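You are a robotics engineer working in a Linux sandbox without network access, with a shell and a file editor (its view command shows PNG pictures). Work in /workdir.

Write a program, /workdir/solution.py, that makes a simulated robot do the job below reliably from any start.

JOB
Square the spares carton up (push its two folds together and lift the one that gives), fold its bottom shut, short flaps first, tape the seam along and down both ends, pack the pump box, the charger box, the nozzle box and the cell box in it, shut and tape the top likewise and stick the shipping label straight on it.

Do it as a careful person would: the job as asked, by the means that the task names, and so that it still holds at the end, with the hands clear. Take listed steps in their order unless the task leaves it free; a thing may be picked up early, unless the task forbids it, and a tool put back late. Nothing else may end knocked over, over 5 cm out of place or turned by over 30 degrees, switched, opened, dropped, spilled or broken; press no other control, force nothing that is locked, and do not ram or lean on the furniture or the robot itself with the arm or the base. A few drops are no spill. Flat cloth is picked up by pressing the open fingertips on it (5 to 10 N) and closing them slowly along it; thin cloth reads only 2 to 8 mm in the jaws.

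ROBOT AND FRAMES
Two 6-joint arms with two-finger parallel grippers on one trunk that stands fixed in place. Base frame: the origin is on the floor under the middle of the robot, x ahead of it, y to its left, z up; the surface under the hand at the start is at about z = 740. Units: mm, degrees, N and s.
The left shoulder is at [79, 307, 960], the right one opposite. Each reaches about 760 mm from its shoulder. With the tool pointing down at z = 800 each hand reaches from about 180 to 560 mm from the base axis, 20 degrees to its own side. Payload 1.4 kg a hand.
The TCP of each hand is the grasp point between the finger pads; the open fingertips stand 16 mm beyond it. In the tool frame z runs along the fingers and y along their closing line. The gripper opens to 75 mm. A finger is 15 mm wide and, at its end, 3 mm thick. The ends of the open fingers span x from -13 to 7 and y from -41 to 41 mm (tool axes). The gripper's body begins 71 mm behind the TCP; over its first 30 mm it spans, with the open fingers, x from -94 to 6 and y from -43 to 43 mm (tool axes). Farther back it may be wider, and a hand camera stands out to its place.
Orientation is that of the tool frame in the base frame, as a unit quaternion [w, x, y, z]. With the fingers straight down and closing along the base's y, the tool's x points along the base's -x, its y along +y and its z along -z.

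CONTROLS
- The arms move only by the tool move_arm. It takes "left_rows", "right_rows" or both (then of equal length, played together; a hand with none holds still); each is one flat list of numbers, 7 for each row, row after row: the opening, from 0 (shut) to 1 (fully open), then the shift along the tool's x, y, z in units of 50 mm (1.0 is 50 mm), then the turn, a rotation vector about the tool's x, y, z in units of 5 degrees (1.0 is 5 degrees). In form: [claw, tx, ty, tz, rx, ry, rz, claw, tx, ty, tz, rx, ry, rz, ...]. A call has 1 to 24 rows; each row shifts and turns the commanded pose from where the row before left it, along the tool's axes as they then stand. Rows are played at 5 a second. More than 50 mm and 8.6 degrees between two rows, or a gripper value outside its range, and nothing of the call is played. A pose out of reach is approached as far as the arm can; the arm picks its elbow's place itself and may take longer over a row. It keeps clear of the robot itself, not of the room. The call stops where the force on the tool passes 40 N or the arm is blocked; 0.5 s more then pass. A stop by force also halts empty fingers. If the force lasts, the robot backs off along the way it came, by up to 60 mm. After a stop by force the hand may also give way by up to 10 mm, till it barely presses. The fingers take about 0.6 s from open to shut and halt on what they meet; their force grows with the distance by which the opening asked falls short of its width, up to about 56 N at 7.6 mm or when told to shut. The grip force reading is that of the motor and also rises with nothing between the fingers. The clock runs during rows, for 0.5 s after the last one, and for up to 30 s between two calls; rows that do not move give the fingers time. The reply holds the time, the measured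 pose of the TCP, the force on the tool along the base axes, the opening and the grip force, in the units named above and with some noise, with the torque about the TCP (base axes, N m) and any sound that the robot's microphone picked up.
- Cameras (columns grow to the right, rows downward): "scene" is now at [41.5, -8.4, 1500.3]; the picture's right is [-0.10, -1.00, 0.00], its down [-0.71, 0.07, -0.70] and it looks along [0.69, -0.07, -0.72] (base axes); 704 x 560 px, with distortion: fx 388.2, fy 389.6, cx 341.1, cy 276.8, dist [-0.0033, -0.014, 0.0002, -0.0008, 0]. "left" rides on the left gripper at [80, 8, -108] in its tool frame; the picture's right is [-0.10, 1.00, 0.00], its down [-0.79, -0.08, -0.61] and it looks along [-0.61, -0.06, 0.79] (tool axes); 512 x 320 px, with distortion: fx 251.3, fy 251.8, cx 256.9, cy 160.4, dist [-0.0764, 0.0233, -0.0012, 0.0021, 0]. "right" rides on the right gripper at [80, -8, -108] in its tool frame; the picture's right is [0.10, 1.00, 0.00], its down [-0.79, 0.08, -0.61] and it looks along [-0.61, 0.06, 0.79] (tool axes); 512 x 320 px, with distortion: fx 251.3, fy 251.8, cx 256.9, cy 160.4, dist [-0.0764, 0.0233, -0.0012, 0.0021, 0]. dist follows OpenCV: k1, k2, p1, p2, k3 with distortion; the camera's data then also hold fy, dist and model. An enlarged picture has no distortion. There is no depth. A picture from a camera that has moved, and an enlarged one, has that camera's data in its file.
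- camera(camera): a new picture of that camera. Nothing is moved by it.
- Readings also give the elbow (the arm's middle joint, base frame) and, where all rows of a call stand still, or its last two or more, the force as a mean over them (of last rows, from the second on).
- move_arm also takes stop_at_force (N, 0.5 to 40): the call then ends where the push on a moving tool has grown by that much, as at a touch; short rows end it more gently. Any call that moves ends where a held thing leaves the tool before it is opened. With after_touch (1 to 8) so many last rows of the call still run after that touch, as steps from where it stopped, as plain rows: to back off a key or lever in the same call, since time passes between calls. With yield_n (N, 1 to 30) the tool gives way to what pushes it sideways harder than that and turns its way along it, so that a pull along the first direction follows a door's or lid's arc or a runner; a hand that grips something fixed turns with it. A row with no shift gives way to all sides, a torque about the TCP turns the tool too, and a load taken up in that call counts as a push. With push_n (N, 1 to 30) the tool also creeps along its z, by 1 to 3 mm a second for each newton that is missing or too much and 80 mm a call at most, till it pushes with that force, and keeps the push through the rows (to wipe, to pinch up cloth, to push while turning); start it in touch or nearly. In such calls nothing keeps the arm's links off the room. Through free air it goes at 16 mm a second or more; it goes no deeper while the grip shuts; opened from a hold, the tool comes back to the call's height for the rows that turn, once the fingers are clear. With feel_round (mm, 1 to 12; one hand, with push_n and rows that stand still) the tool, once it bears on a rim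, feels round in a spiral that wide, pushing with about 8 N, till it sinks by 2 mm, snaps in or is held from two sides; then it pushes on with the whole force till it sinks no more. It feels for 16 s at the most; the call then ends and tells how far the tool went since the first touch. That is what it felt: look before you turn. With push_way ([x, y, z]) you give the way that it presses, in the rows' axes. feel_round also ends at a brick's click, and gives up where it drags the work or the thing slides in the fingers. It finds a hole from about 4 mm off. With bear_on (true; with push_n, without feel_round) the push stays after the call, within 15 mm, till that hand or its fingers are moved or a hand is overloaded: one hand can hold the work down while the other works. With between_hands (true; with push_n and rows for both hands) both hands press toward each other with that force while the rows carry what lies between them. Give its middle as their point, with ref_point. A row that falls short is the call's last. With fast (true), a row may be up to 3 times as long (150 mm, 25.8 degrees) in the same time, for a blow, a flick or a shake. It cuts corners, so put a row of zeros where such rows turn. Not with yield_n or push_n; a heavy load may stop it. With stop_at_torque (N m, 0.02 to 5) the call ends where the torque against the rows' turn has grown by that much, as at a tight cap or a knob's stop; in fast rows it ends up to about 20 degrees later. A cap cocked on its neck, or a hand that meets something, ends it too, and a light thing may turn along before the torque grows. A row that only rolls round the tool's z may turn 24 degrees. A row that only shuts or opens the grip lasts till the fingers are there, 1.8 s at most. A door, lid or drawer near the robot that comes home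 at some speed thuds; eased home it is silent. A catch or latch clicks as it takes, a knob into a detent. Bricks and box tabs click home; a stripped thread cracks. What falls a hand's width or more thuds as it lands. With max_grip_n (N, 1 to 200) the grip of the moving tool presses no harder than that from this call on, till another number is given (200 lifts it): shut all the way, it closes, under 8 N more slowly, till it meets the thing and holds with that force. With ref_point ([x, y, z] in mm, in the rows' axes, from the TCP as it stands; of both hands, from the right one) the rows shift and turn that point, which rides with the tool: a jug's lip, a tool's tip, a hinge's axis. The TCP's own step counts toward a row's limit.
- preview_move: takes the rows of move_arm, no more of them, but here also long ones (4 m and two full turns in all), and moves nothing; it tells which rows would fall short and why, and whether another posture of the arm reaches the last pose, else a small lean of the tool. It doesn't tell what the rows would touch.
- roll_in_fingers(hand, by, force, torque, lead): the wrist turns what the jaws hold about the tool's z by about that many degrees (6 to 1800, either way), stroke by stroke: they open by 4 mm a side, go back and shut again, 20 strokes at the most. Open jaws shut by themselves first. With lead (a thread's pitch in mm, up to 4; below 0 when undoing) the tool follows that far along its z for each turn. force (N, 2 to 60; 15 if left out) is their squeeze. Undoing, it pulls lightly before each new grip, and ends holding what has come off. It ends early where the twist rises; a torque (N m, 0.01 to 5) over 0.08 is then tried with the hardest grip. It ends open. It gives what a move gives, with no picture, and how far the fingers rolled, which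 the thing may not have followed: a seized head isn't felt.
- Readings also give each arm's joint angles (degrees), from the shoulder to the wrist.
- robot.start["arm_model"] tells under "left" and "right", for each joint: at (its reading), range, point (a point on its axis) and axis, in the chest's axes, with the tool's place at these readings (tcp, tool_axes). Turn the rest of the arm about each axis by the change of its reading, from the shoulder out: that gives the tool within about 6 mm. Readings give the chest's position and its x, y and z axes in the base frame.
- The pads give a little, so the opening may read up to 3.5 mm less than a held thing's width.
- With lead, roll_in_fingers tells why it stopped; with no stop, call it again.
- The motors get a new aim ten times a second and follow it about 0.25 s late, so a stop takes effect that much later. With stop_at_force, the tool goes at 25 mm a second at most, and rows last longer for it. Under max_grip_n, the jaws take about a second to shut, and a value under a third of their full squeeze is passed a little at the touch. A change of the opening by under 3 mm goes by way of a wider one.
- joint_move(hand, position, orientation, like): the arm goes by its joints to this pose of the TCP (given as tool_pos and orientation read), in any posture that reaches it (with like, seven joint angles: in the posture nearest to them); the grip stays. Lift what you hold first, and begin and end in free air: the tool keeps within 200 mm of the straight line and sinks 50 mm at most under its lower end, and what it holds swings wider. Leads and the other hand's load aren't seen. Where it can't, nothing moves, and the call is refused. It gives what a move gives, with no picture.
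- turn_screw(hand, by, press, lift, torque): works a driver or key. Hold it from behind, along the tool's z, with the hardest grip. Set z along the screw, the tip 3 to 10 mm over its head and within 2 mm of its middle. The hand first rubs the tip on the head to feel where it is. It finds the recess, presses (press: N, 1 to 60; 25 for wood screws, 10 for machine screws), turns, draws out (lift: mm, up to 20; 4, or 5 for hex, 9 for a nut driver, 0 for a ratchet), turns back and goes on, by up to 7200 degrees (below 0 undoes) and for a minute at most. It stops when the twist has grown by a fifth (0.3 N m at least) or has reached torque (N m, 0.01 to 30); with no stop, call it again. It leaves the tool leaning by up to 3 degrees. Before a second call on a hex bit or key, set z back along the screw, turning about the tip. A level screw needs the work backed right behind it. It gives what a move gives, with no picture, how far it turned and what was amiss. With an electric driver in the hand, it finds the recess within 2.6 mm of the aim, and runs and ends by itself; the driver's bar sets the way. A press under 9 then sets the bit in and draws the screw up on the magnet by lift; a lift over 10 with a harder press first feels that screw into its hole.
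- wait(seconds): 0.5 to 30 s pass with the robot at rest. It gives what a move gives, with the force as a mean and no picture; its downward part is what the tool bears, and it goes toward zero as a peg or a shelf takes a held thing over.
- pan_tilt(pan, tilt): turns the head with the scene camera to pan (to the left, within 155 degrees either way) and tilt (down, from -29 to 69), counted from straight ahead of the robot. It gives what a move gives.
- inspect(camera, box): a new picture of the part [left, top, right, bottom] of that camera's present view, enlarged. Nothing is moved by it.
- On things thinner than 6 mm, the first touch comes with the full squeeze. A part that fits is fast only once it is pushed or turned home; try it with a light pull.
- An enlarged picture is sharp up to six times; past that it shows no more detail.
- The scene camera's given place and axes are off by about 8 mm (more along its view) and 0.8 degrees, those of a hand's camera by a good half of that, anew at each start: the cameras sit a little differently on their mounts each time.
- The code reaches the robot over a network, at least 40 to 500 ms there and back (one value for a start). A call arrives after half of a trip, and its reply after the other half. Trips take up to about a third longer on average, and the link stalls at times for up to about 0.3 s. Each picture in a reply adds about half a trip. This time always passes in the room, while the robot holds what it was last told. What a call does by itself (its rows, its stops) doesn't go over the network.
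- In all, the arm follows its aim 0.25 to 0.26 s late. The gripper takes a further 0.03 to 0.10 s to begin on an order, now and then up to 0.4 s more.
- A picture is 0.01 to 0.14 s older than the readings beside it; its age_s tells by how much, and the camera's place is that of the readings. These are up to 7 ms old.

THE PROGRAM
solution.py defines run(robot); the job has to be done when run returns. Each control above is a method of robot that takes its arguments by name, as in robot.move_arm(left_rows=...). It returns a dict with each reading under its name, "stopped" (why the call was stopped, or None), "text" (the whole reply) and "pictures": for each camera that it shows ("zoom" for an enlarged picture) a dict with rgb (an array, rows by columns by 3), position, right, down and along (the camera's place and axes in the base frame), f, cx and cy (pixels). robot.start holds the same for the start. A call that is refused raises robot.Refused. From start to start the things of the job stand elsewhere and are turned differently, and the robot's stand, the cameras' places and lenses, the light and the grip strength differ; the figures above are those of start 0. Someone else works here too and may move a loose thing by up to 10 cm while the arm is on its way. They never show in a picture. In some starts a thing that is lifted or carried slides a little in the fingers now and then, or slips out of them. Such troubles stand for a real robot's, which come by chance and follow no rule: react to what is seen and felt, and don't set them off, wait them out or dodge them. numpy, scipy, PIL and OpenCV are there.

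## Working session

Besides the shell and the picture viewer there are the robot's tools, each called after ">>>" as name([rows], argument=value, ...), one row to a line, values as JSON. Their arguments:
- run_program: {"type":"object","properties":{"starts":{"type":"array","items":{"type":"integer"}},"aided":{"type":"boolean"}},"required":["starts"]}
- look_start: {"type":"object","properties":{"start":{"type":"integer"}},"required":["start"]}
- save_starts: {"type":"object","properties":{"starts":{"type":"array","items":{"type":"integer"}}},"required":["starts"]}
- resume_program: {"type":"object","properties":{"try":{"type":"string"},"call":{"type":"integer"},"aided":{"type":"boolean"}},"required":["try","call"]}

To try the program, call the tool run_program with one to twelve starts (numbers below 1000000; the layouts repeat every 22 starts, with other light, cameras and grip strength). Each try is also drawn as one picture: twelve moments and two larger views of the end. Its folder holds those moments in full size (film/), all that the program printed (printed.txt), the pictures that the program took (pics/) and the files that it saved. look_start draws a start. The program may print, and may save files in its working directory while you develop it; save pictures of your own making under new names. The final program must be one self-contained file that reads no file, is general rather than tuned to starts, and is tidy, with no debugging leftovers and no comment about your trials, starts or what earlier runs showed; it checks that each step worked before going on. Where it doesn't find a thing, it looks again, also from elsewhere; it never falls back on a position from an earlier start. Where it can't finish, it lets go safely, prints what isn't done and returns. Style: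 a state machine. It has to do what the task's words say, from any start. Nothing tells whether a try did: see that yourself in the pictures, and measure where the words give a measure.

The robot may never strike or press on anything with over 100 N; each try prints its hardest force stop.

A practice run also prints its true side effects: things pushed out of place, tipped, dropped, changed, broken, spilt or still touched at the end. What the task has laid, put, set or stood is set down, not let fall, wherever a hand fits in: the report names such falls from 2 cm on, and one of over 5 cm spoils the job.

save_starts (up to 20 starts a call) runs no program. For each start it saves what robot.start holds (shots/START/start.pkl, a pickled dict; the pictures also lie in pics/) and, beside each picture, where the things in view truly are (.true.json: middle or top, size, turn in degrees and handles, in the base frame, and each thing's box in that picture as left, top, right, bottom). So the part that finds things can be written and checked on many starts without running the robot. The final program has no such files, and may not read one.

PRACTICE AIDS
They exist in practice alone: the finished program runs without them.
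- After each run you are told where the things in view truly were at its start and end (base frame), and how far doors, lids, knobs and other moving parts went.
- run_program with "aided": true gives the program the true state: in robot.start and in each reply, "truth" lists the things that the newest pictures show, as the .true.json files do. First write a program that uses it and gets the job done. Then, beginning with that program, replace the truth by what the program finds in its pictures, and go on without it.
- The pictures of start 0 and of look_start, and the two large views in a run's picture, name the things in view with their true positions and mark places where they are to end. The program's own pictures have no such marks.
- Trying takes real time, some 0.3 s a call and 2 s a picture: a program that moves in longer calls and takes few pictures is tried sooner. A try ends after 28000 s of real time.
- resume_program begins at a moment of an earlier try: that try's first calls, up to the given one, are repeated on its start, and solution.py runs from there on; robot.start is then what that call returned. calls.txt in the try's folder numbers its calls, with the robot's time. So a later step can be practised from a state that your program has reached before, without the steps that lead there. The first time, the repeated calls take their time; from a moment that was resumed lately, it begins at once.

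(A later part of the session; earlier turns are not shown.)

```bash
cd /workdir; sed -n 1000,1316p src/6_job.py
```

```text
        if name == "gun":
            self.move_gun(self.gun_aside(balls))
            return

        standing = Carton(*(self.work_spot(name) if self.spot is None else self.spot), CARRY_YAW, True)

        def crowding(places):
            gaps = np.minimum(gaps_to_balls(box_balls(places), balls), gaps_to_blocks(box_balls(places), self.carton.blocks()))
            left_of_it = places.centre[:, 1] - standing.centre[1] - HALF_LENGTH
            return 2 * np.exp(-gaps.min(-1).clip(-40) / 40) + np.exp((70 - left_of_it).clip(max=80) / 30)

        self.ferry(name, crowding)

    def free_room(self, name, balls):
        """How far a thing would lie from the others and from the table's edges; balls fill it at each of some places."""
        near, far = self.table
        inside = np.minimum(balls[..., :2] - near, far + (40, 0) - balls[..., :2]).min(-1) - balls[..., 3]
        return np.minimum(gaps_to_blocks(balls, self.room(name)[1:] + self.carton.blocks()), inside).min(-1)

    def ferry(self, name, wish):
        """The left hand lays a box elsewhere on the table; wish tells the cost of places. False if there is none."""
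        arm, (near, far) = self.left, self.table
        if arm in self.held:
            box, taking = self.held[arm].origin, [(0.0, self.held[arm].grip)]
        else:
            box = self.lying[name]
            taking = sorted(((self.grip_cost(arm, name, box, grip) + abs(grip.axes[0, 2]) / 3, grip)
                             for grip in leaning_grips(box)), key=lambda option: option[0])
        if taking[0][0] > 2.5 and self.visits["dragging the " + name] < 3:
            self.drag_box(name)
            return True
        x, y, yaw = np.array(list(itertools.product(np.arange(near[0] + 35, far[0] + 20, 20),
                                                    np.arange(far[1] - 35, far[1] - 480, -20), range(0, 360, 30)))).T
        places = Block(np.column_stack([x, y, 0 * x + box.centre[2]]), yawed(yaw), box.half)
        gaps = self.free_room(name, box_balls(places))
        places, gaps = some_of(places, gaps >= min(8, gaps.max())), gaps[gaps >= min(8, gaps.max())]
        costs = np.exp((5 - gaps) / 12) + wish(places)
        places, costs = some_of(places, np.argsort(costs)[:800]), np.sort(costs)[:800]
        costs = np.array([cost + costs + self.grip_cost(arm, name, places, grip) for cost, grip in taking[:5]])
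        which, where = np.unravel_index(costs.argmin(), costs.shape)
        grip, place = taking[which][1], some_of(places, where)
        self.note("ferry", {arm: Plan([arm.joints(*grip.tool_pose(b.centre, b.axes)) for b in (box, place)], 0, (), costs.min())})
        if costs.min() > ROOMY:
            return False
        if arm not in self.held:
            self.take(arm, name, grip)
        self.lay(arm, place)
        self.park(arm)
        return True

    def drag_box(self, name):
        """Draws a box that can't be gripped where it lies to where it can; pressed behind its middle, it won't tip."""
        box = self.lying[name]
        shifts = np.vstack([CIRCLE * far for far in (30, 55, 80, 105, 130)])
        gaps = np.min([self.free_room(name, box_balls(box._replace(centre=box.centre + shifts * share)))
                       for share in (0.25, 0.5, 0.75, 1)], 0)
        goals = box._replace(centre=box.centre + shifts)
        costs = np.min([self.grip_cost(self.left, name, goals, grip) for grip in leaning_grips(box)], 0)
        shift = shifts[np.argmin(costs + np.exp(np.minimum(-gaps / 6, 3)) + np.linalg.norm(shifts, axis=1) / 200)]
        behind = box.axes[:, 1] * (unit(shift) @ box.axes[:, 1]) * box.half[1] / 2
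        self.drag(name, box.centre + UP * box.half[2] - behind, shift, 3.5)

    def drag(self, name, point, shift, force):
        """Presses a fingertip on a point of a thing and draws it over the table."""
        self.visits["dragging the " + name] += 1
        blocks = self.room(name) + self.carton.blocks()
        touches = [Touch(point + shift * share, -UP, (unit(shift) * 0.55 * (share > 0) - UP) * force, blocks, how=GRIPPING)
                   for share in np.linspace(0, 1, 4)]
        plans, arm = roomiest(lambda arm: ({arm: arm.plan(touches)}, arm), zip(self.body.arms))
        self.what = "drag"
        self.engage(plans, but=name)
        self.lost.add(name)
        self.play(plans, "drag")
        self.let_go({arm: UP})
        self.park(arm)

    # ---- the tape gun

    def gun_cost(self, gun, grip):
        return self.grip_cost(self.right, "gun", gun, grip)

    def gun_aside(self, avoid):
        """A place for the gun that is well clear of some balls and of the carton."""
        gun, (near, far) = self.lying["gun"], self.table
        x, y, yaw = np.array(list(itertools.product(np.arange(near[0], far[0], 25), near[1] + np.arange(30, 260, 15),
                                                    range(-45, 91, 15)))).T
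        places = Block(np.column_stack([x, y, 0 * x + gun.centre[2]]), yawed(yaw), None)
        balls = placed(GUN_BALLS, places.centre, places.axes)
        costs = (np.exp((-self.free_room("gun", balls) / 8).clip(max=10)) + np.abs(yaw - gun.yaw) / 300
                 + np.exp(((22 - gaps_to_balls(balls, avoid).min(-1)) / 14).clip(max=10))
                 + 3 * np.exp(-gaps_to_blocks(balls, self.carton.blocks()).min(-1).clip(0) / 90))
        best = np.argsort(costs)[:600]
        costs = costs[best] + np.min([self.gun_cost(gun, grip) + self.gun_cost(some_of(places, best), grip)
                                      for grip in CARRYING_GRIPS], 0)
        return Gun(*(numbers[best[costs.argmin()]] for numbers in (x, y, yaw)))

    def gun_rest(self):
        """A place near its own, clear of the carton, where the hand can take the gun either way round."""
        home, room, options = self.gun_home or self.lying["gun"], self.room("gun")[1:] + self.carton.blocks(), []
        avoid, roll = vec(*self.carton.middle()[:2], TABLE_Z, 200)[None], home.centre + home.axes @ ROLL
        for dx, dy, yaw in itertools.product(range(-120, 21, 20), range(-20, 81, 25), range(30, 101, 10)):
            gun = Gun(*(roll + vec(dx, dy, 0) - yawed(yaw) @ ROLL)[:2], yaw)
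            balls = placed(GUN_BALLS, gun.centre, gun.axes)
            gap = min(gaps_to_blocks(balls, room).min(), gaps_to_balls(balls, avoid).min())
            cost = self.gun_cost(gun, TAPING_GRIP) + math.exp(min(10, (15 - gap) / 15))
            options.append((cost + abs(yaw - home.yaw) / 400 - dx / 1000, gun))
        return min(options, key=lambda option: option[0])[1]

    def move_gun(self, goal):
        """Lifts the gun a little and lays it elsewhere."""
        if self.right not in self.held:
            costs = [self.gun_cost(self.lying["gun"], grip) + self.gun_cost(goal, grip) for grip in CARRYING_GRIPS]
            if min(costs) > 2 * ROOMY:
                self.lost.add("gun")
                raise Trouble("the gun is out of reach")
            self.take(self.right, "gun", CARRYING_GRIPS[np.argmin(costs)])
        self.lay(self.right, goal)
        self.park()

    def fetch_gun(self):
        """Takes the gun with the hand's camera toward the roll; it is turned first if the wrist can't do that."""
        if self.right in self.held:
            return self.tape
        if self.gun_cost(self.look_at("gun"), TAPING_GRIP) < 1.5:
            self.take(self.right, "gun", TAPING_GRIP)
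            return self.tape
        self.move_gun(self.gun_rest())
        return self.fetch_gun

    def tape(self):
        """The left hand holds the flaps shut while the roller goes up one end, along the seam and down the other."""
        left, right, body = self.left, self.right, self.body
        if right not in self.held:
            return self.fetch_gun
        self.park(left)
        carton = self.look_at("carton", LONG_FLAPS)
        _, steps = self.plan_taping(carton)
        self.travel(right, Roller(body, carton).path(IN_SIGHT)[0][0])
        grip = self.eyes.grip_on_gun(right)
        self.trace("gun", grip)
        self.what = "hold"
        self.engage({left: steps["hold"]})
        self.play({left: steps["hold"]}, "hold")
        carton = self.carton = self.eyes.carton(carton.folded(far=90, near=90))
        if left.tip()[2] > carton.top[2] + 14:
            raise Trouble("the long flaps are not held shut")
        roller = Roller(body, carton, grip)
        self.travel(right, roller.path(AT_THE_START)[0][0])
        roller.go(AT_THE_START * 2)
        if not roller.go(UP_THE_END):
            raise Trouble("the tape has not taken hold")
        roller.go(ON_TO_THE_TOP)
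        left.opening = FULL_OPENING
        self.let_go({left: UP})
        self.engage({left: steps["anchor"]})
        self.play({left: steps["anchor"]}, "anchor")
        roller.go(ALONG_THE_TOP)
        roller.go(OVER_THE_END + DOWN_THE_END + CUTTING + OFF_THE_END)
        self.let_go({left: UP})
        return self.put_gun_down

    def put_gun_down(self):
        self.park(self.left)
        if self.right in self.held:
            self.move_gun(self.gun_rest())
        return self.check_tape

    def check_tape(self):
        """A seam that is not taped from end to end and down the end in sight gets another strip."""
        carton = self.look_at("carton", LONG_FLAPS)
        if not self.eyes.taped(carton):
            print("the seam is not taped all along")
            return self.fold_long
        self.carton = carton.folded(**dict.fromkeys(SIDES, 90))
        self.done("tape the bottom" if carton.stilts else "tape the top")
        return self.lay_down if carton.stilts else self.put_gun_back

    def put_gun_back(self):
        gun, home = self.look_at("gun"), self.gun_home
        if np.linalg.norm(gun.centre - home.centre) < 25 and abs(wrap(gun.yaw - home.yaw)) < 12:
            return self.fetch_label
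        self.move_gun(home)
        return self.put_gun_back

    def plan_taping(self, carton):
        """The cost of taping a carton that stands so, and the left hand's plans for it."""
        shut = carton.folded(**dict.fromkeys(SIDES, 90))
        room, held, self.right.load = self.room("gun"), self.right.load, TAPING_GRIP.load
        cost, swept = 0.0, {}
        for name, stations in (("hold", IN_SIGHT + AT_THE_START + UP_THE_END + ON_TO_THE_TOP),
                               ("anchor", ALONG_THE_TOP + OVER_THE_END + DOWN_THE_END + CUTTING)):
            free, pressing = Roller(self.body, carton).path(stations)
            cost += self.right.cost(free, pressing, room, opening=22).max()
            swept[name] = np.vstack([thinned(self.right.balls(free, 22)[0]),
                                     thinned(self.right.balls(free, 22, False)[0]) + vec(0, 0, 0, SELF_GUARD)])
        self.right.load = held
        blocks = room + shut.blocks()
        hold = [Touch(carton.top + carton.along * 75 + UP * up, -UP, -(UP + carton.along / 6) * force, blocks, opening)
                for up, force, opening in ((60, 0, 75), (30, 7, 72), (0, 16, 62))]
        leans = itertools.product(range(-56, 57, 7), (-1, 1))
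        choices = np.array([tool_axes(turn(carton.across, lean) @ -UP, carton.across * sign) for lean, sign in leans])
        steps = {"hold": self.left.plan(hold, choices, [swept["hold"]] * 3, swivel=0)}
        for along, across in ((72, 54), (80, 66)):
            point = carton.top + carton.along * along + carton.across * across
            anchor = [Touch(point, -UP, carton.along * 2 - UP * 17, blocks)]
            plan = self.left.plan(anchor, None, [swept["anchor"]])
            if "anchor" not in steps or plan.cost + 0.3 < steps["anchor"].cost:
                steps["anchor"] = plan
        return cost + total_cost(steps), steps

    # ---- the label

    def fetch_label(self):
        """Pinches the end of the label that stands out from the feeder, and draws the label off."""
        arm, room = self.left, self.room() + self.carton.blocks()
        label = self.label = self.eyes.label(self.label)
        inward = label.axes[:, 0]
        tip = label.centre - inward * (LABEL_SIZE[0] / 2 - PINCH)
        options = []
        for pitch, slant, side in itertools.product((6, 12, 18, 24), (0, -10, -20), (1, -1)):
            axes = turn(label.axes[:, 1], pitch) @ tool_axes(yawed(slant) @ inward, UP * side)
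            back, up = vec(45, 25, 0, 10, 40, 100, 100), vec(0, 0, 0, 3, 12, 30, 100)
            way = arm.joints(tip - axes @ FINGERTIP - back[:, None] * inward + up[:, None] * UP, axes)
            cost = arm.cost(way, way, room, opening=24).max()
            options.append((cost + abs(pitch - 12) / 50 + abs(slant) / 50, slant, way))
        cost, self.label_slant, way = min(options, key=lambda option: option[0])
        self.note("label", {arm: Plan(way, way, (), cost)})
        if cost > ROOMY:
            raise Trouble("the label is out of reach")
        arm.opening = arm.width = 24.0
        self.travel(arm, way[0])
        self.body.trim(arm, way[1])
        self.body.trim(arm, way[2])
        self.body.grip(arm, 0.0, 20)
        self.body.move({arm: way[3:6]}, pace=5.0)
        self.body.move({arm: way[6]})
        self.rest[arm] = arm.told
        if self.eyes.still_there(label):
            self.rest[arm] = PARKED
            raise Trouble("the label has stayed on the feeder")
        return self.stick_label

    def stick_label(self):
        """Lays the label on from its free end; the right hand holds that down while the left one draws off."""
        left, right, body = self.left, self.right, self.body
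        carton = self.look_at("carton")
        forward, free, blocks = -carton.along, LABEL_SIZE[0] - PINCH, self.room() + carton.blocks()
        heights = vec(95, 70, 62, 54, 45, 35, 25, 16, 10)
        slack = np.minimum(24, free - np.sqrt(free ** 2 - heights ** 2))
        axes = turn(np.cross(UP, forward), 24) @ tool_axes(yawed(self.label_slant) @ forward,
                                                           UP * np.sign(left.pose()[1][2, 1]))

        def plan(aside):
            tip = carton.top + carton.across * aside - forward * (LABEL_SIZE[0] / 2 - PINCH)
            way = left.joints(tip + heights[:, None] * UP + slack[:, None] * forward - axes @ FINGERTIP, axes)
            hold = [Touch(tip + forward * 70, -UP, -UP * 7, blocks)]
            return {left: Plan(way, way, (), left.cost(way[:-2], way[:-2], blocks).max()),
                    right: right.plan(hold, None, [thinned(left.balls(way[-1])[0])])}, way

        plans, way = roomiest(plan, zip((LABEL_ASIDE, -LABEL_ASIDE)))
        self.note("stick", plans)
        del plans[left]
        left.load = Load(string_of_balls(FINGERTIP, FINGERTIP + vec(0, -np.sign(axes[2, 1]) * 35, 70), 3, 30), 0, 0 * UP)
        self.travel(left, way[0])
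        left.load = NO_LOAD
        body.move({left: left.shifted(way[1:], body.trim(left, way[0]))}, pace=4.0)
        self.engage(plans)
        self.play(plans, "label")
        self.rest[left] = PARKED
        body.grip(left, 8.0)
        body.move({left: left.shifted(left.told, -forward * 45)}, pace=4.0)
        self.let_go({left: UP, right: UP})
        self.park()
        return self.press_label

    def press_label(self):
        """Dabs the label down from end to end with the open fingertips."""
        arm, carton = self.right, self.look_at("carton")
        label = self.eyes.stuck_label(carton)
        blocks = self.room() + carton.blocks()
        touches = [Touch(label.centre + label.axes[:, 0] * along, -UP, -UP * 8, blocks, 40.0)
                   for along in np.linspace(-49, 49, 8)]
        leans = itertools.product(range(-30, 31, 10), (-1, 1))
        choices = np.array([tool_axes(turn(carton.across, lean) @ -UP, carton.across * sign) for lean, sign in leans])
        plan = arm.plan(touches, choices, swivel=10)
        self.what = "dab"
        self.engage({arm: plan})
        for free, pressing in zip(plan.free, plan.pressing):
            above = arm.shifted(free, UP * 9)
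            self.body.move({arm: [above, pressing]}, pace=8.0, settle=3)
            self.trace("dab")
            self.body.move({arm: above}, pace=10.0, settle=1)
        self.let_go({arm: UP})
        self.park()
        return self.check_label

    def check_label(self):
        carton = self.look_at("carton")
        skew = wrap(heading(self.eyes.stuck_label(carton).axes[:, 0]) - heading(carton.along), 180)
        print("The job is done." if abs(skew) < 5 else f"Not done: the label is {abs(skew):.0f} degrees askew.")

    def trace(self, *words):
        pass


def total_cost(plans):
    return sum(plan.cost for plan in plans.values())


def roomiest(plan, variants):
    """Plans variants until one is roomy, else takes the best; plan gives the hands' plans first."""
    tried = []
    for variant in variants:
        tried.append(plan(*variant))
        if total_cost(tried[-1][0]) < 1:
            break
    return min(tried, key=lambda result: total_cost(result[0]))
```

```bash
cd /workdir; cat src/2_arm.py src/4_body.py
```

```text
# ---------------------------------------------------------------------------------------------- the arms

JOINT_LOW = vec(-148, -88, 26, -88, 2, -118)
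JOINT_HIGH = vec(173, 118, 175, 88, 178, 118)
JOINT_STIFFNESS = vec(80, 80, 80, 10, 10, 10)  # N m per radian
WRIST_GIVE = 10.5  # how far a push may twist the fourth joint
BLOCKED_AT = 14.3  # where that joint truly stays so far from its aim, the arm counts as blocked
JOINT_TRAVEL = vec(1.0, 0.9, 0.7, 0.5, 0.4, 0.25)  # how much a degree of each joint counts in a route
ARM_DOUBT = vec(5, 5, 4, 0.5, 0.5, 0.8, 0.8, 0.8, 1.8, 1.8, 1.5)  # the usual size of Arm.correct's errors
UPPER_ARM, FOREARM, WRIST, HAND = vec(0, 0, 264), vec(245, 0, 60), vec(74, 0, 0), vec(166.3, 0, -44)
LEVEL = np.array([[0, 0, 1], [0, 1, 0], [-1, 0, 0.0]])  # tool axes with the fingers pointing ahead
FINGERTIP = vec(0, 0, 13.5)
TIP_HALF = vec(6, 3, 0)  # half the size of the shut fingertips
FULL_OPENING = 75.0
FINGER_EDGES = unit([(0, 0.3, -1), (0, -0.3, -1), (-0.97, 0.3, -1), (-0.97, -0.3, -1)])  # from the tip; they are slippery
TRUNK = [Block(vec(-100, 0, 600), EYE, vec(260, 440, 293)), Block(vec(-35, 0, 1200), EYE, vec(30, 35, 310)),
         Block(vec(10, 0, 1490), EYE, vec(55, 70, 50))]

Load = namedtuple("Load", "balls weight middle width", defaults=(0.0,))  # what a hand holds, in the tool frame
NO_LOAD = Load(np.zeros((0, 4)), 0.0, np.zeros(3))

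# One moment of a contact: the fingertip (or the finger named by finger, -1 or 1 along the tool's y) lies
# on point and pushes with force; into is the direction into the surface.
# how tells whether any part of the finger will do, only its tip, or only its tip so square on that it grips.
ANYHOW, BY_TIP, GRIPPING = range(3)
Touch = namedtuple("Touch", "point into force blocks opening finger how", defaults=(0.0, 0, BY_TIP))
Plan = namedtuple("Plan", "free pressing touches cost")  # joint angles without and with the push


def hand_balls(side, opening):
    """The gripper in the tool frame, without the last 14 mm of its fingers."""
    parts = [string_of_balls((-44, 0, -110), (-44, 0, -166), 2, 35),
             string_of_balls((15, 0, -118), (55, 8 * side, -118), 3, 8), [[82, 8 * side, -116, 18]]]
    for x in (-4, -44, -84):
        parts += [string_of_balls((x, -38, z), (x, 38, z), 2, 10) for z in (-68, -91)]
    outline = np.vstack([np.linspace((6, 2), (6, -58), 7), np.linspace((-19, 2), (-90, -58), 9),
                         np.linspace((-12, -12), (-40, -54), 4)])
    x, z = outline.T
    for y in (-1, 1):
        parts.append(np.column_stack([x, y * (opening / 2 + 3 + (16 - z) * 0.31), z, 0 * z]))
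        if opening > 10:
            parts.append(np.column_stack([x, y * opening / 2 + 0 * z, z, 0 * z])[:16:2])
    return np.vstack(parts)


class Arm:
    """One arm: its geometry, what it was last told and what it holds."""

    def __init__(self, name):
        self.name = name
        self.side = 1 if name == "left" else -1
        self.correct(np.zeros(len(ARM_DOUBT)))
        self.told = self.read = None
        self.opening = FULL_OPENING
        self.width = FULL_OPENING
        self.load = NO_LOAD

    def correct(self, errors):
        """Takes over how the arm differs from its drawing: its base's shift and tilt, its joints' zeros."""
        self.base = vec(60, 300 * self.side, 960) + errors[:3]
        self.tilt = rotation_of(vec(*errors[3:5], 0))
        self.offsets = errors[5:]

    def chain(self, q):
        """The tool's place and axes, the joints' places and the joints' axes."""
        q = q + self.offsets
        way = -self.side
        axes = self.tilt @ yawed(way * q[..., 0])
        hinge = axes[..., 1]
        shoulder = self.base + axes @ vec(20, 0, 0)
        axes = axes @ turn(LEFT, q[..., 1])
        elbow = shoulder + axes @ UPPER_ARM
        axes = axes @ turn(LEFT, q[..., 2] - 90)
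        wrist = elbow + axes @ FOREARM
        axes = axes @ turn(LEFT, q[..., 3])
        knuckle, swing = wrist + axes @ WRIST, -way * axes[..., 2]
        axes = axes @ yawed(-way * (q[..., 4] - 90)) @ turn(AHEAD, way * q[..., 5])
        points = [self.base + 0 * elbow, shoulder, elbow, wrist, knuckle, knuckle]
        lines = [way * UP + 0 * elbow, hinge, hinge, hinge, swing, way * axes[..., 0]]
        return knuckle + axes @ HAND, axes @ LEVEL, np.stack(points, -2), np.stack(lines, -2)

    def pose(self, q=None):
        return self.chain(self.read if q is None else q)[:2]

    def tip(self, q=None):
        place, axes = self.pose(q)
        return place + axes @ FINGERTIP

    def joints(self, place, axes):
        """Joint angles for poses; for a pose out of reach the elbow comes out straight, past its limit."""
        way = -self.side
        knuckle = (place - axes @ (LEVEL.T @ HAND) - self.base) @ self.tilt
        swing = np.degrees(np.arctan2(knuckle[..., 1], knuckle[..., 0]))
        rest = yawed(-swing) @ self.tilt.T @ axes @ LEVEL.T
        bend = np.degrees(np.arcsin(np.clip(rest[..., 1, 0], -1, 1)))
        pitch = np.degrees(np.arctan2(-rest[..., 2, 0], rest[..., 0, 0]))
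        roll = np.degrees(np.arctan2(-rest[..., 1, 2], rest[..., 1, 1]))
        c, s = cos_sin(pitch)
        out = np.hypot(knuckle[..., 0], knuckle[..., 1]) - 20 - WRIST[0] * c
        high = knuckle[..., 2] + WRIST[0] * s
        span, upper, fore = np.hypot(out, high), UPPER_ARM[2], np.linalg.norm(FOREARM)

        def corner(a, b, opposite):
            return np.degrees(np.arccos(np.clip((a * a + b * b - opposite * opposite) / (2 * a * b), -1, 1)))

        lift = np.degrees(np.arctan2(out, high)) - corner(upper, span, fore)
        elbow = 180 - corner(upper, fore, span) + math.degrees(math.atan2(FOREARM[2], FOREARM[0]))
        q = np.stack([way * swing, lift, elbow, wrap(pitch - lift - elbow + 90), 90 - way * bend, way * roll], -1)
        return q - self.offsets

    @staticmethod
    def play_left(q):
        """Degrees to the nearest joint limit."""
        return np.minimum(q - JOINT_LOW, JOINT_HIGH - q).min(-1)

    def give(self, q, point, force):
        """How far the soft joints give way when the hand exerts force at point."""
        _, _, points, lines = self.chain(q)
        torque = (np.cross(np.asarray(point)[..., None, :] - points, force) * lines).sum(-1) / 1000
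        return np.degrees(torque / JOINT_STIFFNESS)

    def wrist_room(self, give, most=WRIST_GIVE):
        """How far the fourth joint may give way in the direction of give."""
        return np.clip(BLOCKED_AT - 1 + np.sign(give[..., 3]) * self.offsets[3], 4, most)

    def bearing(self, q):
        """What has to be told for the arm to stand at q with its load."""
        place, axes = self.pose(q)
        return q + self.give(q, place + axes @ self.load.middle, UP * self.load.weight)

    def push(self, point):
        """The force exerted at point, reckoned from how far the joints have given way."""
        weight = 1 / vec(0.4, 0.4, 0.4, 0.06, 0.06, 0.06) * np.radians(JOINT_STIFFNESS)
        each = np.column_stack([self.give(self.read, point, force) * weight for force in EYE])
        return np.linalg.lstsq(each, (self.told - self.bearing(self.read)) * weight, rcond=None)[0]

    def balls(self, q=None, opening=None, loaded=True):
        """The arm and its load as balls, and for each the share of the usual clearance that it needs."""
        place, axes, points, lines = self.chain(self.read if q is None else q)
        hand = hand_balls(self.side, self.width if opening is None else opening)
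        elbow, wrist, knuckle = (points[..., k, :] for k in (2, 3, 4))
        outward, upward = lines[..., 3, :] * self.side, lines[..., 4, :] * self.side  # the wrist's motors stand out so
        balls = np.concatenate([placed(np.vstack([hand, self.load.balls]) if loaded else hand, place, axes),
                                string_of_balls(knuckle + upward * 46, knuckle + upward * 72, 2, 31),
                                string_of_balls(knuckle, wrist + outward * 32, 2, 35),
                                string_of_balls(wrist, elbow + np.cross(wrist - elbow, lines[..., 3, :]) / 6, 6, 42)], -2)
        need = np.ones(balls.shape[-2])
        need[:len(hand)] = np.minimum(1, 0.1 + (16 - hand[:, 2]) / 100)
        return balls, need

    def clearance(self, q, blocks, others=None, opening=None):
        """Distance from the blocks and, less a wider berth, from the other arm's balls."""
        balls, need = self.balls(q, opening)
        gap = (gaps_to_blocks(balls, list(blocks) + TRUNK) / need).min(-1)
        if others is not None:
            gap = np.minimum(gap, (gaps_to_balls(balls, others) / need).min(-1) - 15)
        return gap

    def berth(self, q, blocks, others):
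        """Like clearance, but the plain distance of any part, the fingertips too."""
        tips = string_of_balls(FINGERTIP - LEFT * self.width / 2, FINGERTIP + LEFT * self.width / 2, 2, 5)
        balls = np.concatenate([self.balls(q)[0], placed(tips, *self.pose(q))], -2)
        return np.minimum(gaps_to_blocks(balls, list(blocks) + TRUNK), gaps_to_balls(balls, others) - 15).min(-1)

    def any_axes(self, near):
        """A spread of the tool orientations that this arm can take near a point."""
        bend, pitch, roll = np.array(list(itertools.product(range(-77, 78, 11), range(-10, 111, 10),
                                                            range(-110, 111, 20)))).T
        return yawed(heading(near - self.base)) @ turn(LEFT, pitch) @ yawed(bend) @ turn(AHEAD, roll) @ LEVEL

    def cost(self, free, pressing, blocks, others=None, opening=None, wanted=True):
        """How tight each of some postures is: well under 1 is roomy, 5 is touching or at a joint's limit."""
        play = np.minimum(self.play_left(free), self.play_left(pressing))
        cost = np.full(play.shape, 1e6)
        able = (play > 0) & wanted
        if able.any():
            gap = self.clearance(free[able], blocks, others, opening)
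            twist = (pressing - free)[able]
            cost[able] = (np.exp(np.minimum((11 - gap) / 7, 12)) + np.exp((5 - play[able]) / 4)
                          + (twist ** 2).sum(-1) / 2000 + np.clip(np.abs(twist[..., 3]) - self.wrist_room(twist) + 1, 0, 10) / 2.5)
        return cost

    def touching(self, touch, axes):
        """Joint angles, without and with the push, for a touch made with the tool turned to axes."""
        tip = touch.point - touch.into * (np.abs(touch.into @ axes) @ TIP_HALF)[..., None]
        free = self.joints(tip - axes @ (FINGERTIP + vec(0, touch.finger * touch.opening / 2, 0)), axes)
        return free, free + self.give(free, tip, touch.force)

    def plan(self, touches, choices=None, others=None, swivel=24):
        """The roomiest run of tool orientations for a run of touches.

        choices holds the orientations allowed (one array, or one for each touch, matched by index), others
        the other arm's balls at each touch; the choice changes by swivel degrees a touch at the most.
        """
        if choices is None:
            choices = self.any_axes(touches[len(touches) // 2].point)
        if np.ndim(choices) == 3:
            choices = [choices] * len(touches)
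        flat = choices[0].reshape(-1, 9)
        total, came_from, postures = None, [], []
        for k, touch in enumerate(touches):
            postures.append(self.touching(touch, choices[k]))
            cost = np.zeros(len(choices[k]))
            if touch.how != ANYHOW:
                rake = np.degrees(np.arcsin((-touch.into @ choices[k] @ FINGER_EDGES.T).min(-1)))
                cost += np.exp((10 - rake) / 6)
            if touch.how == GRIPPING:
                slant = np.degrees(np.arccos(choices[k][..., 2] @ touch.into * 0.9999))
                cost += np.exp(np.minimum(slant - 33, 50) / 5)
            cost += self.cost(*postures[-1], touch.blocks, None if others is None else others[k], touch.opening,
                              cost < 8)
            if total is not None:
                best = np.argsort(total)[:300]
                apart = np.degrees(np.arccos(np.clip((flat @ flat[best].T - 1) / 2, -1, 1)))
                ways = total[best] + np.where(apart <= swivel + 0.5, 0.15 * (apart / 20) ** 2, 1e6)
                came_from.append(best[ways.argmin(1)])
                cost = cost + ways.min(1)
            total = cost
        picks = [int(total.argmin())]
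        for back in reversed(came_from):
            picks.insert(0, back[picks[0]])
        return Plan(*(np.array([postures[k][part][i] for k, i in enumerate(picks)]) for part in (0, 1)),
                    touches, float(total.min()) / len(touches))

    def shifted(self, q, shift):
        place, axes = self.pose(q)
        return self.joints(place + shift, axes)

    def nudged(self, q, shift):
        """Like shifted for a short way, but with the wrist kept still."""
        place, _, points, lines = self.chain(q)
        rates = np.cross(lines[:3], place - points[:3]).T
        return q + np.append(np.degrees(np.linalg.solve(rates, shift)), np.zeros(3))

    def route(self, goal, blocks, others):
        """Joint angles that lead from where the arm is to goal, clear of everything; None if there are none."""
        ends = np.array([np.clip(self.read, JOINT_LOW, JOINT_HIGH), goal])
        end_places, end_gaps = self.pose(ends)[0], self.berth(ends, blocks, others)

        def clear(q):
            near = cdist(self.pose(q)[0], end_places) * 0.15 + end_gaps - 1.5
            return self.berth(q, blocks, others) >= np.minimum(22, near.min(1))

        def leg_clear(a, b):
            return clear(np.linspace(a, b, 2 + int(np.abs((b - a) * JOINT_TRAVEL).max() / 1.5))).all()

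        if leg_clear(*ends):
            return ends[1:]
        chance = np.random.default_rng(0)
        for spread in (22, 45):
            between = ends[0] + (ends[1] - ends[0]) * chance.uniform(-0.1, 1.1, (500, 1)).clip(0, 1)
            between = between + chance.normal(0, spread, (500, 6)) * chance.uniform(0.3, 1, (500, 1))
            between = between[self.play_left(between) > 3]
            nodes = np.vstack([ends, between[clear(between)][:160]])
            lengths = cdist(nodes * JOINT_TRAVEL, nodes * JOINT_TRAVEL) + 6
            known = set()
            for _ in range(400):
                before = dijkstra(lengths, indices=0, return_predecessors=True)[1]
                if before[1] < 0:
                    break
                way = [1]
                while way[0]:
                    way.insert(0, before[way[0]])
                for a, b in zip(way, way[1:]):
                    if (a, b) not in known and not leg_clear(nodes[a], nodes[b]):
                        lengths[a, b] = lengths[b, a] = 0
                        break
                    known.add((a, b))
                else:
                    return nodes[way[1:]]
        return None


# ---------------------------------------------------------------------------------------------- moving

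class Body:
    """Sends joint paths to the robot and keeps its readings."""

    def __init__(self, robot):
        self.robot = robot
        self.left, self.right = self.arms = Arm("left"), Arm("right")
        self.sounds = ""
        self.take(robot.start)
        for arm in self.arms:
            arm.told = arm.read

    def other(self, arm):
        return self.right if arm is self.left else self.left

    def span(self):
        """How far the two hands' fingertips are apart."""
        return np.linalg.norm(self.left.tip() - self.right.tip())

    def take(self, reply):
        for arm in self.arms:
            if arm.name + "_joint angles" in reply:
                arm.read = np.delete(np.array(reply[arm.name + "_joint angles"], float), 2)
                arm.width = reply[arm.name + "_grip_width"]
        self.sounds += str(reply.get("heard") or "")
        return reply

    def wait(self, seconds):
        self.take(self.robot.wait(seconds=seconds))

    def reset(self, arm, aim=None):
        """Tells the arm outright to stand where it is, or at aim nearby, so that the commanded pose is known again."""
        for _ in range(3):
            q = np.clip(arm.bearing(arm.read) if aim is None else aim, JOINT_LOW + 1, JOINT_HIGH - 1)
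            place, axes = Arm(arm.name).pose(q)
            x, y, z, w = Rotation.from_matrix(axes).as_quat().tolist()
            try:
                reply = self.take(self.robot.joint_move(hand=arm.name, position=place.tolist(), orientation=[w, x, y, z],
                                                        like=np.insert(q, 2, 0).tolist()))
            except self.robot.Refused:
                return
            arm.told = arm.bearing(arm.read) if reply["stopped"] else q
            if not reply["stopped"]:
                return

    @staticmethod
    def rows(arm, joints, opening):
        """move_arm's rows that take the arm's commanded pose through these joint angles."""
        places, axes = Arm(arm.name).pose(np.vstack([arm.told, joints]))
        shifts = np.einsum("ni,nij->nj", np.diff(places, axis=0), axes[:-1]) / 50
        swings = rotation_vector(np.swapaxes(axes[:-1], 1, 2) @ axes[1:]) / 5
        return np.column_stack([np.full(len(shifts), opening / FULL_OPENING), shifts, swings])

    @staticmethod
    def spread(starts, paths, pace):
        """Cuts paths of equally many legs into rows of about pace mm."""
        rows = {arm: [] for arm in paths}
        for k in range(len(next(iter(paths.values())))):
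            legs = {arm: (path[k - 1] if k else starts[arm], path[k]) for arm, path in paths.items()}
            count = 1
            for arm, (a, b) in legs.items():
                places, axes = arm.pose(np.linspace(a, b, 9))
                shift = np.linalg.norm(np.diff(places, axis=0), axis=1).max()
                swing = np.linalg.norm(rotation_vector(np.swapaxes(axes[:-1], 1, 2) @ axes[1:]), axis=1).max()
                count = max(count, math.ceil(8 * max(shift / pace, swing / min(8.0, pace / 3))))
            for arm, (a, b) in legs.items():
                rows[arm].extend(np.linspace(a, b, count + 1)[1:])
        return {arm: np.array(joints) for arm, joints in rows.items()}

    def move(self, paths, pace=15.0, settle=2, jolts=1, **options):
        """Plays joint paths, one for each arm named, together; then stands still for settle rows.

        It goes on after as many stops by force as jolts says.
        """
        paths = {arm: np.clip(np.reshape(path, (-1, 6)), JOINT_LOW + 0.3, JOINT_HIGH - 0.3)
                 for arm, path in paths.items()}
        left_over = self.spread({arm: arm.told for arm in paths}, paths, pace)
        left_over = {arm: np.vstack([joints] + [joints[-1]] * settle) for arm, joints in left_over.items()}
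        while len(next(iter(left_over.values()))):
            rows = {arm.name + "_rows": self.rows(arm, joints[:24], arm.opening).ravel().tolist()
                    for arm, joints in left_over.items()}
            reply = self.take(self.robot.move_arm(**rows, **options))
            stopped, aims = reply["stopped"] or "", {arm: joints[:24][-1] for arm, joints in left_over.items()}
            astray = stopped or "out of reach" in reply["text"]
            # A wrist whose zero is far off counts as blocked although it has arrived.
            arrived = "blocked" in stopped and all(np.abs(arm.read - aims[arm]).max() < WRIST_GIVE + 1 for arm in aims)
            for arm, aim in aims.items():
                arm.told = arm.bearing(arm.read) if stopped else aim
                if astray:
                    self.reset(arm, aim if arrived else None)
            if any(arm.width < arm.load.width - 6 for arm in self.arms):
                raise Trouble("what a hand held has slipped from it")
            if arrived or not astray:
                left_over = {arm: joints[24:] for arm, joints in left_over.items()}
                continue
            jolts -= "left the tool" not in stopped
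            if jolts < 0 or max(map(float, re.findall(r"short by ([\d.]+) mm", reply["text"])), default=0) > 12:
                raise Trouble(stopped or "a pose was out of reach")
            row = max(map(int, re.findall(r"in row (\d+)", stopped)), default=23)
            rest = {arm: joints[min(row, len(joints) - 1):] for arm, joints in left_over.items()}
            left_over = self.spread({arm: arm.told for arm in paths}, rest, pace + 1)

    def grip(self, arm, opening, force=200):
        """Opens or shuts one hand where it stands."""
        arm.opening = opening
        self.move({arm: arm.told}, settle=6 if force < 200 else 4, max_grip_n=force)

    def trim(self, arm, q, rounds=2):
        """Goes to q in free air and takes out the sag of the joints; tells how far off it had to aim."""
        self.move({arm: arm.bearing(q)})
        for _ in range(rounds):
            miss = arm.pose(q)[0] - arm.pose()[0]
            if np.linalg.norm(miss) < 1.5:
                break
            self.move({arm: arm.shifted(arm.told, miss.clip(-12, 12))})
        return arm.pose(arm.told)[0] - arm.pose(arm.bearing(q))[0]
```

```bash
cd /workdir; cat src/3_things.py; cat dev/t60.py | head -60; ls runs | grep start8
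```

```text
# ---------------------------------------------------------------------------------------------- the things

HALF_LENGTH, HALF_WIDTH, HALF_HEIGHT = 121.75, 86.75, 50.75  # the carton, to the middle of its card
CARD = 3.5
FLAP = 86.0
SHORT_HINGE = 47.0
SIDES = {"left": (0, 1), "right": (0, -1), "far": (1, 0), "near": (-1, 0)}  # outward, across and along
SHORT_FLAPS, LONG_FLAPS = ("left", "right"), ("far", "near")


def sheet(start, end, reach):
    """The four corners of a sheet that reaches out from the edge start-end."""
    return np.array([start, end, end + reach, start + reach])


def sheet_block(corners):
    first, second = corners[1] - corners[0], corners[3] - corners[0]
    axes = np.column_stack([unit(first), unit(second), unit(np.cross(first, second))])
    return Block(corners.mean(0), axes, vec(np.linalg.norm(first), np.linalg.norm(second), CARD) / 2)


class Tube:
    """The carton as it lies on one long wall, from flat (angle 0) to square (angle 90); its far end may be shut."""

    def __init__(self, x, y, yaw, angle, shut=False):
        self.foot = vec(x, y, TABLE_Z + CARD / 2)  # the middle of the wall that lies on the table
        self.yaw, self.angle, self.shut = yaw, angle, shut
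        self.ahead, self.along = yawed(yaw)[:, 0], yawed(yaw)[:, 1]

    def bent(self, angle, shove=0.0):
        """The same at another angle, and shoved to the right."""
        return Tube(*(self.foot - self.along * shove)[:2], self.yaw, angle)

    def slope(self):
        c, s = cos_sin(self.angle)
        return UP * s - self.along * c

    def on_wall(self, side, up):
        """A point on the outside of the left (1) or right (-1) wall, and the direction into that wall."""
        into = side * np.cross(self.ahead, self.slope())
        return self.foot + self.along * side * HALF_LENGTH + self.slope() * up - into * CARD / 2, into

    def sheets(self):
        low = [self.foot + self.along * side * HALF_LENGTH for side in (1, -1)]
        high = [corner + self.slope() * 2 * HALF_WIDTH + UP * max(0, CARD - self.angle / 4) for corner in low]
        walls = ((low[0], low[1], HALF_HEIGHT), (high[0], high[1], HALF_HEIGHT),
                 (low[0], high[0], SHORT_HINGE), (low[1], high[1], SHORT_HINGE))
        return [sheet(a - self.ahead * (hinge + FLAP), b - self.ahead * (hinge + FLAP),
                      self.ahead * (2 * hinge + FLAP * (2 - self.shut))) for a, b, hinge in walls]

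    def blocks(self):
        return [sheet_block(corners) for corners in self.sheets()]

    def middle(self):
        return self.foot + self.slope() * HALF_WIDTH


class Carton:
    """The squared carton standing on its lower flaps (stilts) or on its shut bottom.

    flaps holds how far each upper flap is folded inward; yaw 0 puts the seam along the base's y, and skew
    is how far the end walls are out of square.
    """

    def __init__(self, x, y, yaw, stilts, flaps=None, skew=0.0):
        self.yaw, self.stilts, self.skew = yaw, stilts, skew
        self.centre = vec(x, y, TABLE_Z + HALF_HEIGHT + (FLAP if stilts else CARD / 2))
        self.axes = yawed(yaw)
        self.across, self.along = yawed(yaw + skew)[:, 0], self.axes[:, 1]
        self.flaps = dict.fromkeys(SIDES, 0.0) | (flaps or {})
        self.top = self.centre + UP * (HALF_HEIGHT + CARD / 2)

    def folded(self, **flaps):
        return Carton(*self.centre[:2], self.yaw, self.stilts, self.flaps | flaps, self.skew)

    def moved(self, x, y, yaw):
        return Carton(x, y, yaw, self.stilts, self.flaps, self.skew)

    def middle(self):
        return self.centre

    def seam_patches(self):
        """Patches along the seam and down the left end, which the tape has to cover."""
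        ends = [self.top + self.along * along for along in np.linspace(-112, 112, 5)]
        corner = self.top + self.along * (HALF_LENGTH + CARD / 2)
        return [sheet(a - self.across * 9, a + self.across * 9, b - a)
                for a, b in (*zip(ends, ends[1:]), (corner - UP * 8, corner - UP * 36))]

    def hinge(self, side):
        """The middle of a flap's hinge, the outward direction there, and half the hinge."""
        across, along = SIDES[side]
        middle = self.centre + self.across * across * HALF_WIDTH + self.along * along * HALF_LENGTH
        if side in SHORT_FLAPS:
            out = vec(-self.across[1], self.across[0], 0) * along
            return middle + UP * SHORT_HINGE, out, self.across * (HALF_WIDTH - CARD)
        return middle + UP * HALF_HEIGHT, self.axes[:, 0] * across, self.along * (HALF_LENGTH - CARD / 2)

    def on_flap(self, side, up, aside=0.0):
        """A point on the outside of a flap, and the direction into the flap."""
        middle, out, half = self.hinge(side)
        c, s = cos_sin(self.flaps[side])
        into = -out * c - UP * s
        return middle + (UP * c - out * s) * up + unit(half) * aside - into * CARD / 2, into

    def flap_sheet(self, side):
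        middle, out, half = self.hinge(side)
        c, s = cos_sin(self.flaps[side])
        return sheet(middle - half, middle + half, (UP * c - out * s) * FLAP)

    def wall_sheet(self, side):
        middle = self.hinge(side)[0]
        half = self.across * HALF_WIDTH if side in SHORT_FLAPS else self.along * HALF_LENGTH
        return sheet(middle - half, middle + half, UP * (TABLE_Z - middle[2]))

    def sheets(self):
        return [self.flap_sheet(side) for side in SIDES] + [self.wall_sheet(side) for side in SIDES]

    def blocks(self):
        return [sheet_block(corners) for corners in self.sheets()]


ROLLER, ROLL = vec(141, -50, 0), vec(31, 8, 0)  # in the gun's own frame
ROLLER_RADIUS = 12.5
GUN_BALLS = np.vstack([string_of_balls(ROLLER - UP * 14, ROLLER + UP * 14, 3, 13), [[112, -32, 0, 22]],
                       [[*(ROLL + yawed(a) @ AHEAD * 27), 29] for a in range(0, 360, 45)],
                       string_of_balls((-15, -17, 0), (-140, -17, 0), 6, 16)])


class Gun:
    """The tape gun as it lies on the table; its own x runs from the handle to the roller."""

    def __init__(self, x, y, yaw):
        self.centre, self.yaw, self.axes = vec(x, y, TABLE_Z + 29), yaw, yawed(yaw)

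    def blocks(self):
        parts = ((ROLL, (54, 54, 29)), ((120, -38, 0), (34, 25, 29)), ((-78, -17, 0), (76, 13, 17)))
        return [Block(self.centre + self.axes @ middle, self.axes, vec(*half)) for middle, half in parts]


class Grip:
    """Where the tool sits on a thing, in the thing's own frame; the thing's x leans the fingers, its y is pinched."""

    def __init__(self, place, lean, side, width, load):
        c, s = cos_sin(lean)
        self.place, self.axes, self.width = place, tool_axes(AHEAD * s - UP * c, LEFT * side), width
        self.load = Load(placed(load.balls, -place @ self.axes, self.axes.T), load.weight,
                         (load.middle - place) @ self.axes, width)

    def tool_pose(self, centre, axes):
        return centre + axes @ self.place, axes @ self.axes

    def thing_pose(self, place, axes):
        axes = axes @ self.axes.T
        return place - axes @ self.place, axes

    def as_found(self, tool_pose, thing_pose):
        grip, (centre, axes) = copy.copy(self), thing_pose
        grip.place, grip.axes = (tool_pose[0] - centre) @ axes, axes.T @ tool_pose[1]
        return grip


GUN_LOAD = Load(GUN_BALLS, 4.8, vec(25, 0, -3))
TAPING_GRIP = Grip(vec(-55, -17, -6), 15, -1, 22, GUN_LOAD)  # with the hand's camera toward the roll
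CARRYING_GRIPS = [Grip(vec(x, -17, -5), lean, 1, 22, GUN_LOAD)  # each reaches farther than the one before
                  for x, lean in ((-70, 10), (-70, 22), (-70, 34), (-70, 46), (-95, 50), (-122, 52))]


def taping_axes(along, tilt):
    """The gun's axes as it rolls along a direction, roller down, its handle tilted forward by tilt."""
    c, s = cos_sin(tilt)
    x, y = -UP * c - along * s, UP * s - along * c
    return np.column_stack([x, y, np.cross(x, y)])


BOX_SIZES = {"pump": vec(105, 36, 34), "charger": vec(85, 46, 34), "nozzle": vec(70, 44, 28), "cell": vec(60, 36, 22)}
LABEL_SIZE = vec(114, 76)
LABEL_Z = 815.0


def box_block(name, x, y, yaw, floor=TABLE_Z):
    return Block(vec(x, y, floor + BOX_SIZES[name][2] / 2), yawed(yaw), BOX_SIZES[name] / 2)


def box_balls(box):
    """Balls that fill a box, or a box at each of many places."""
    length, width, height = box.half
    radius = min(width, height)
    reach = AHEAD * (length - radius)
    return placed(np.vstack([string_of_balls(LEFT * y - reach, LEFT * y + reach, 4, radius)
                             for y in (width - radius, radius - width)]), box.centre, box.axes)


def some_of(places, index):
    return places._replace(centre=places.centre[index], axes=places.axes[index])


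def box_grip(half, lean, side, depth):
    """A grip across the middle of a box of that half size, with the fingertips depth below its top."""
    c, s = cos_sin(lean)
    place = UP * (half[2] - depth) - (AHEAD * s - UP * c) * FINGERTIP[2]
    load = Load(box_balls(Block(np.zeros(3), EYE, half)), half.prod() * 8e-5, np.zeros(3))
    return Grip(place, lean, side, 2 * half[1], load)


def leaning_grips(box):
    return [box_grip(box.half, lean, side, 18) for lean in range(-45, 46, 15) for side in (1, -1)]


def blocks_of(thing):
    return [thing] if isinstance(thing, Block) else thing.blocks()


def box_corners(block):
    return block.centre + np.array(list(itertools.product((-1, 1), repeat=3))) * block.half @ block.axes.T


def over_table(xs, ys, height):
    """The corners of a space over the table."""
    return np.array(list(itertools.product(xs, ys, (TABLE_Z, TABLE_Z + height))))


def leaflet_blocks(x, y, yaw):
    """The leaflet's easel, from the middle of its foot."""
    leaning = yawed(yaw) @ turn(LEFT, 20)
    return [Block(vec(x, y, TABLE_Z) + leaning @ vec(40, 0, 141), leaning, vec(40, 210, 141))]


def feeder_block(label):
    return Block(label.centre + label.axes @ vec(26, 0, -38), label.axes, vec(59, 60, 37))


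def label_block(x, y, yaw, height=LABEL_Z):
    return Block(vec(x, y, height), yawed(yaw), vec(*LABEL_SIZE / 2, 0))


def gun_tape_parts(centre, axes):
    """The corners of the roll, of the tape between it and the roller, of the roller, and of the roller's black end."""
    ribbon = np.array([(77.8, 34.9, 0), (130.2, -56.2, 0)])
    parts = [np.vstack([part - UP * 24, part + UP * 24]) for part in (ROLL + CIRCLE * 54, ribbon, ROLLER + CIRCLE * 13)]
    return [centre + part @ axes.T for part in parts + [ROLLER + CIRCLE * ROLLER_RADIUS + UP * 26]]


def gun_red_parts(centre, axes):
    """The corners of the roll's hub and of the handle."""
    hub = ROLL + CIRCLE * 35.7 + UP * 27
    handle = np.vstack([vec(x, -17, 0) + CIRCLE[:, (2, 0, 1)] * (0, 13.4, 18.8) for x in (-154, -30)])
    return [centre + part @ axes.T for part in (hub, handle)]


exec(open('/workdir/dev/t37.py').read().split("\nif __name__")[0])
from PIL import Image
import json
def loadjob(run,k=-1):
    sv=pickle.load(open(f'/workdir/runs/{run}/states.pkl','rb'))
    t,name,d,truth=sv[k] if isinstance(k,int) else [x for x in sv if x[1]==k[0]][k[1]]
    P=Proxy(Dummy());job=DevJob(P);job.eyes=DevEyes(job.body);undump(d,job,P);P.truth=truth;return job
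def pic(f,job):
    p=json.load(open(f[:-4]+'.json'));p['rgb']=np.array(Image.open(f).convert('RGB'));return View(p,job.eyes.mount,job.eyes.tone),p['rgb'].copy()
if __name__=='__main__':
    job=loadjob('080_start103',('pack',1));v,im=pic('/workdir/runs/082_start103/pics/653_zoom.png',job)
    im=cv2.resize(im,None,fx=2,fy=2);im=(255*(im/255.)**.6).astype(np.uint8)
    R=job.right;q=vec(21.6,39,98.7,36.7,89.4,-69.4);place,axes,pts,lines=R.chain(q)
    P=lambda p:tuple((v.pixels(p)*2).astype(int).tolist())
    ax=lines[4]*np.sign(lines[4][0]);print(pts[4],ax,lines[3])
    for d in range(-40,101,20):
        ring=pts[4]+ax*d+28*np.array([turn(ax,a)@lines[3] for a in range(0,360,15)])
        cv2.polylines(im,[(v.pixels(ring)*2).astype(np.int32)],True,(255,255,0) if d else (255,0,0),1);cv2.putText(im,str(d),P(pts[4]+ax*d),0,.5,(0,255,0))
    for s in job.carton.sheets(): cv2.polylines(im,[(v.pixels(s)*2).astype(np.int32)],True,(0,255,255),1)
    cv2.circle(im,P(pts[3]),6,(255,0,0),-1)
    cv2.imwrite('/tmp/m.png',im[:800,100:1100,::-1])
088_start8
092_start8
093_start8
094_start8
095_start8
```

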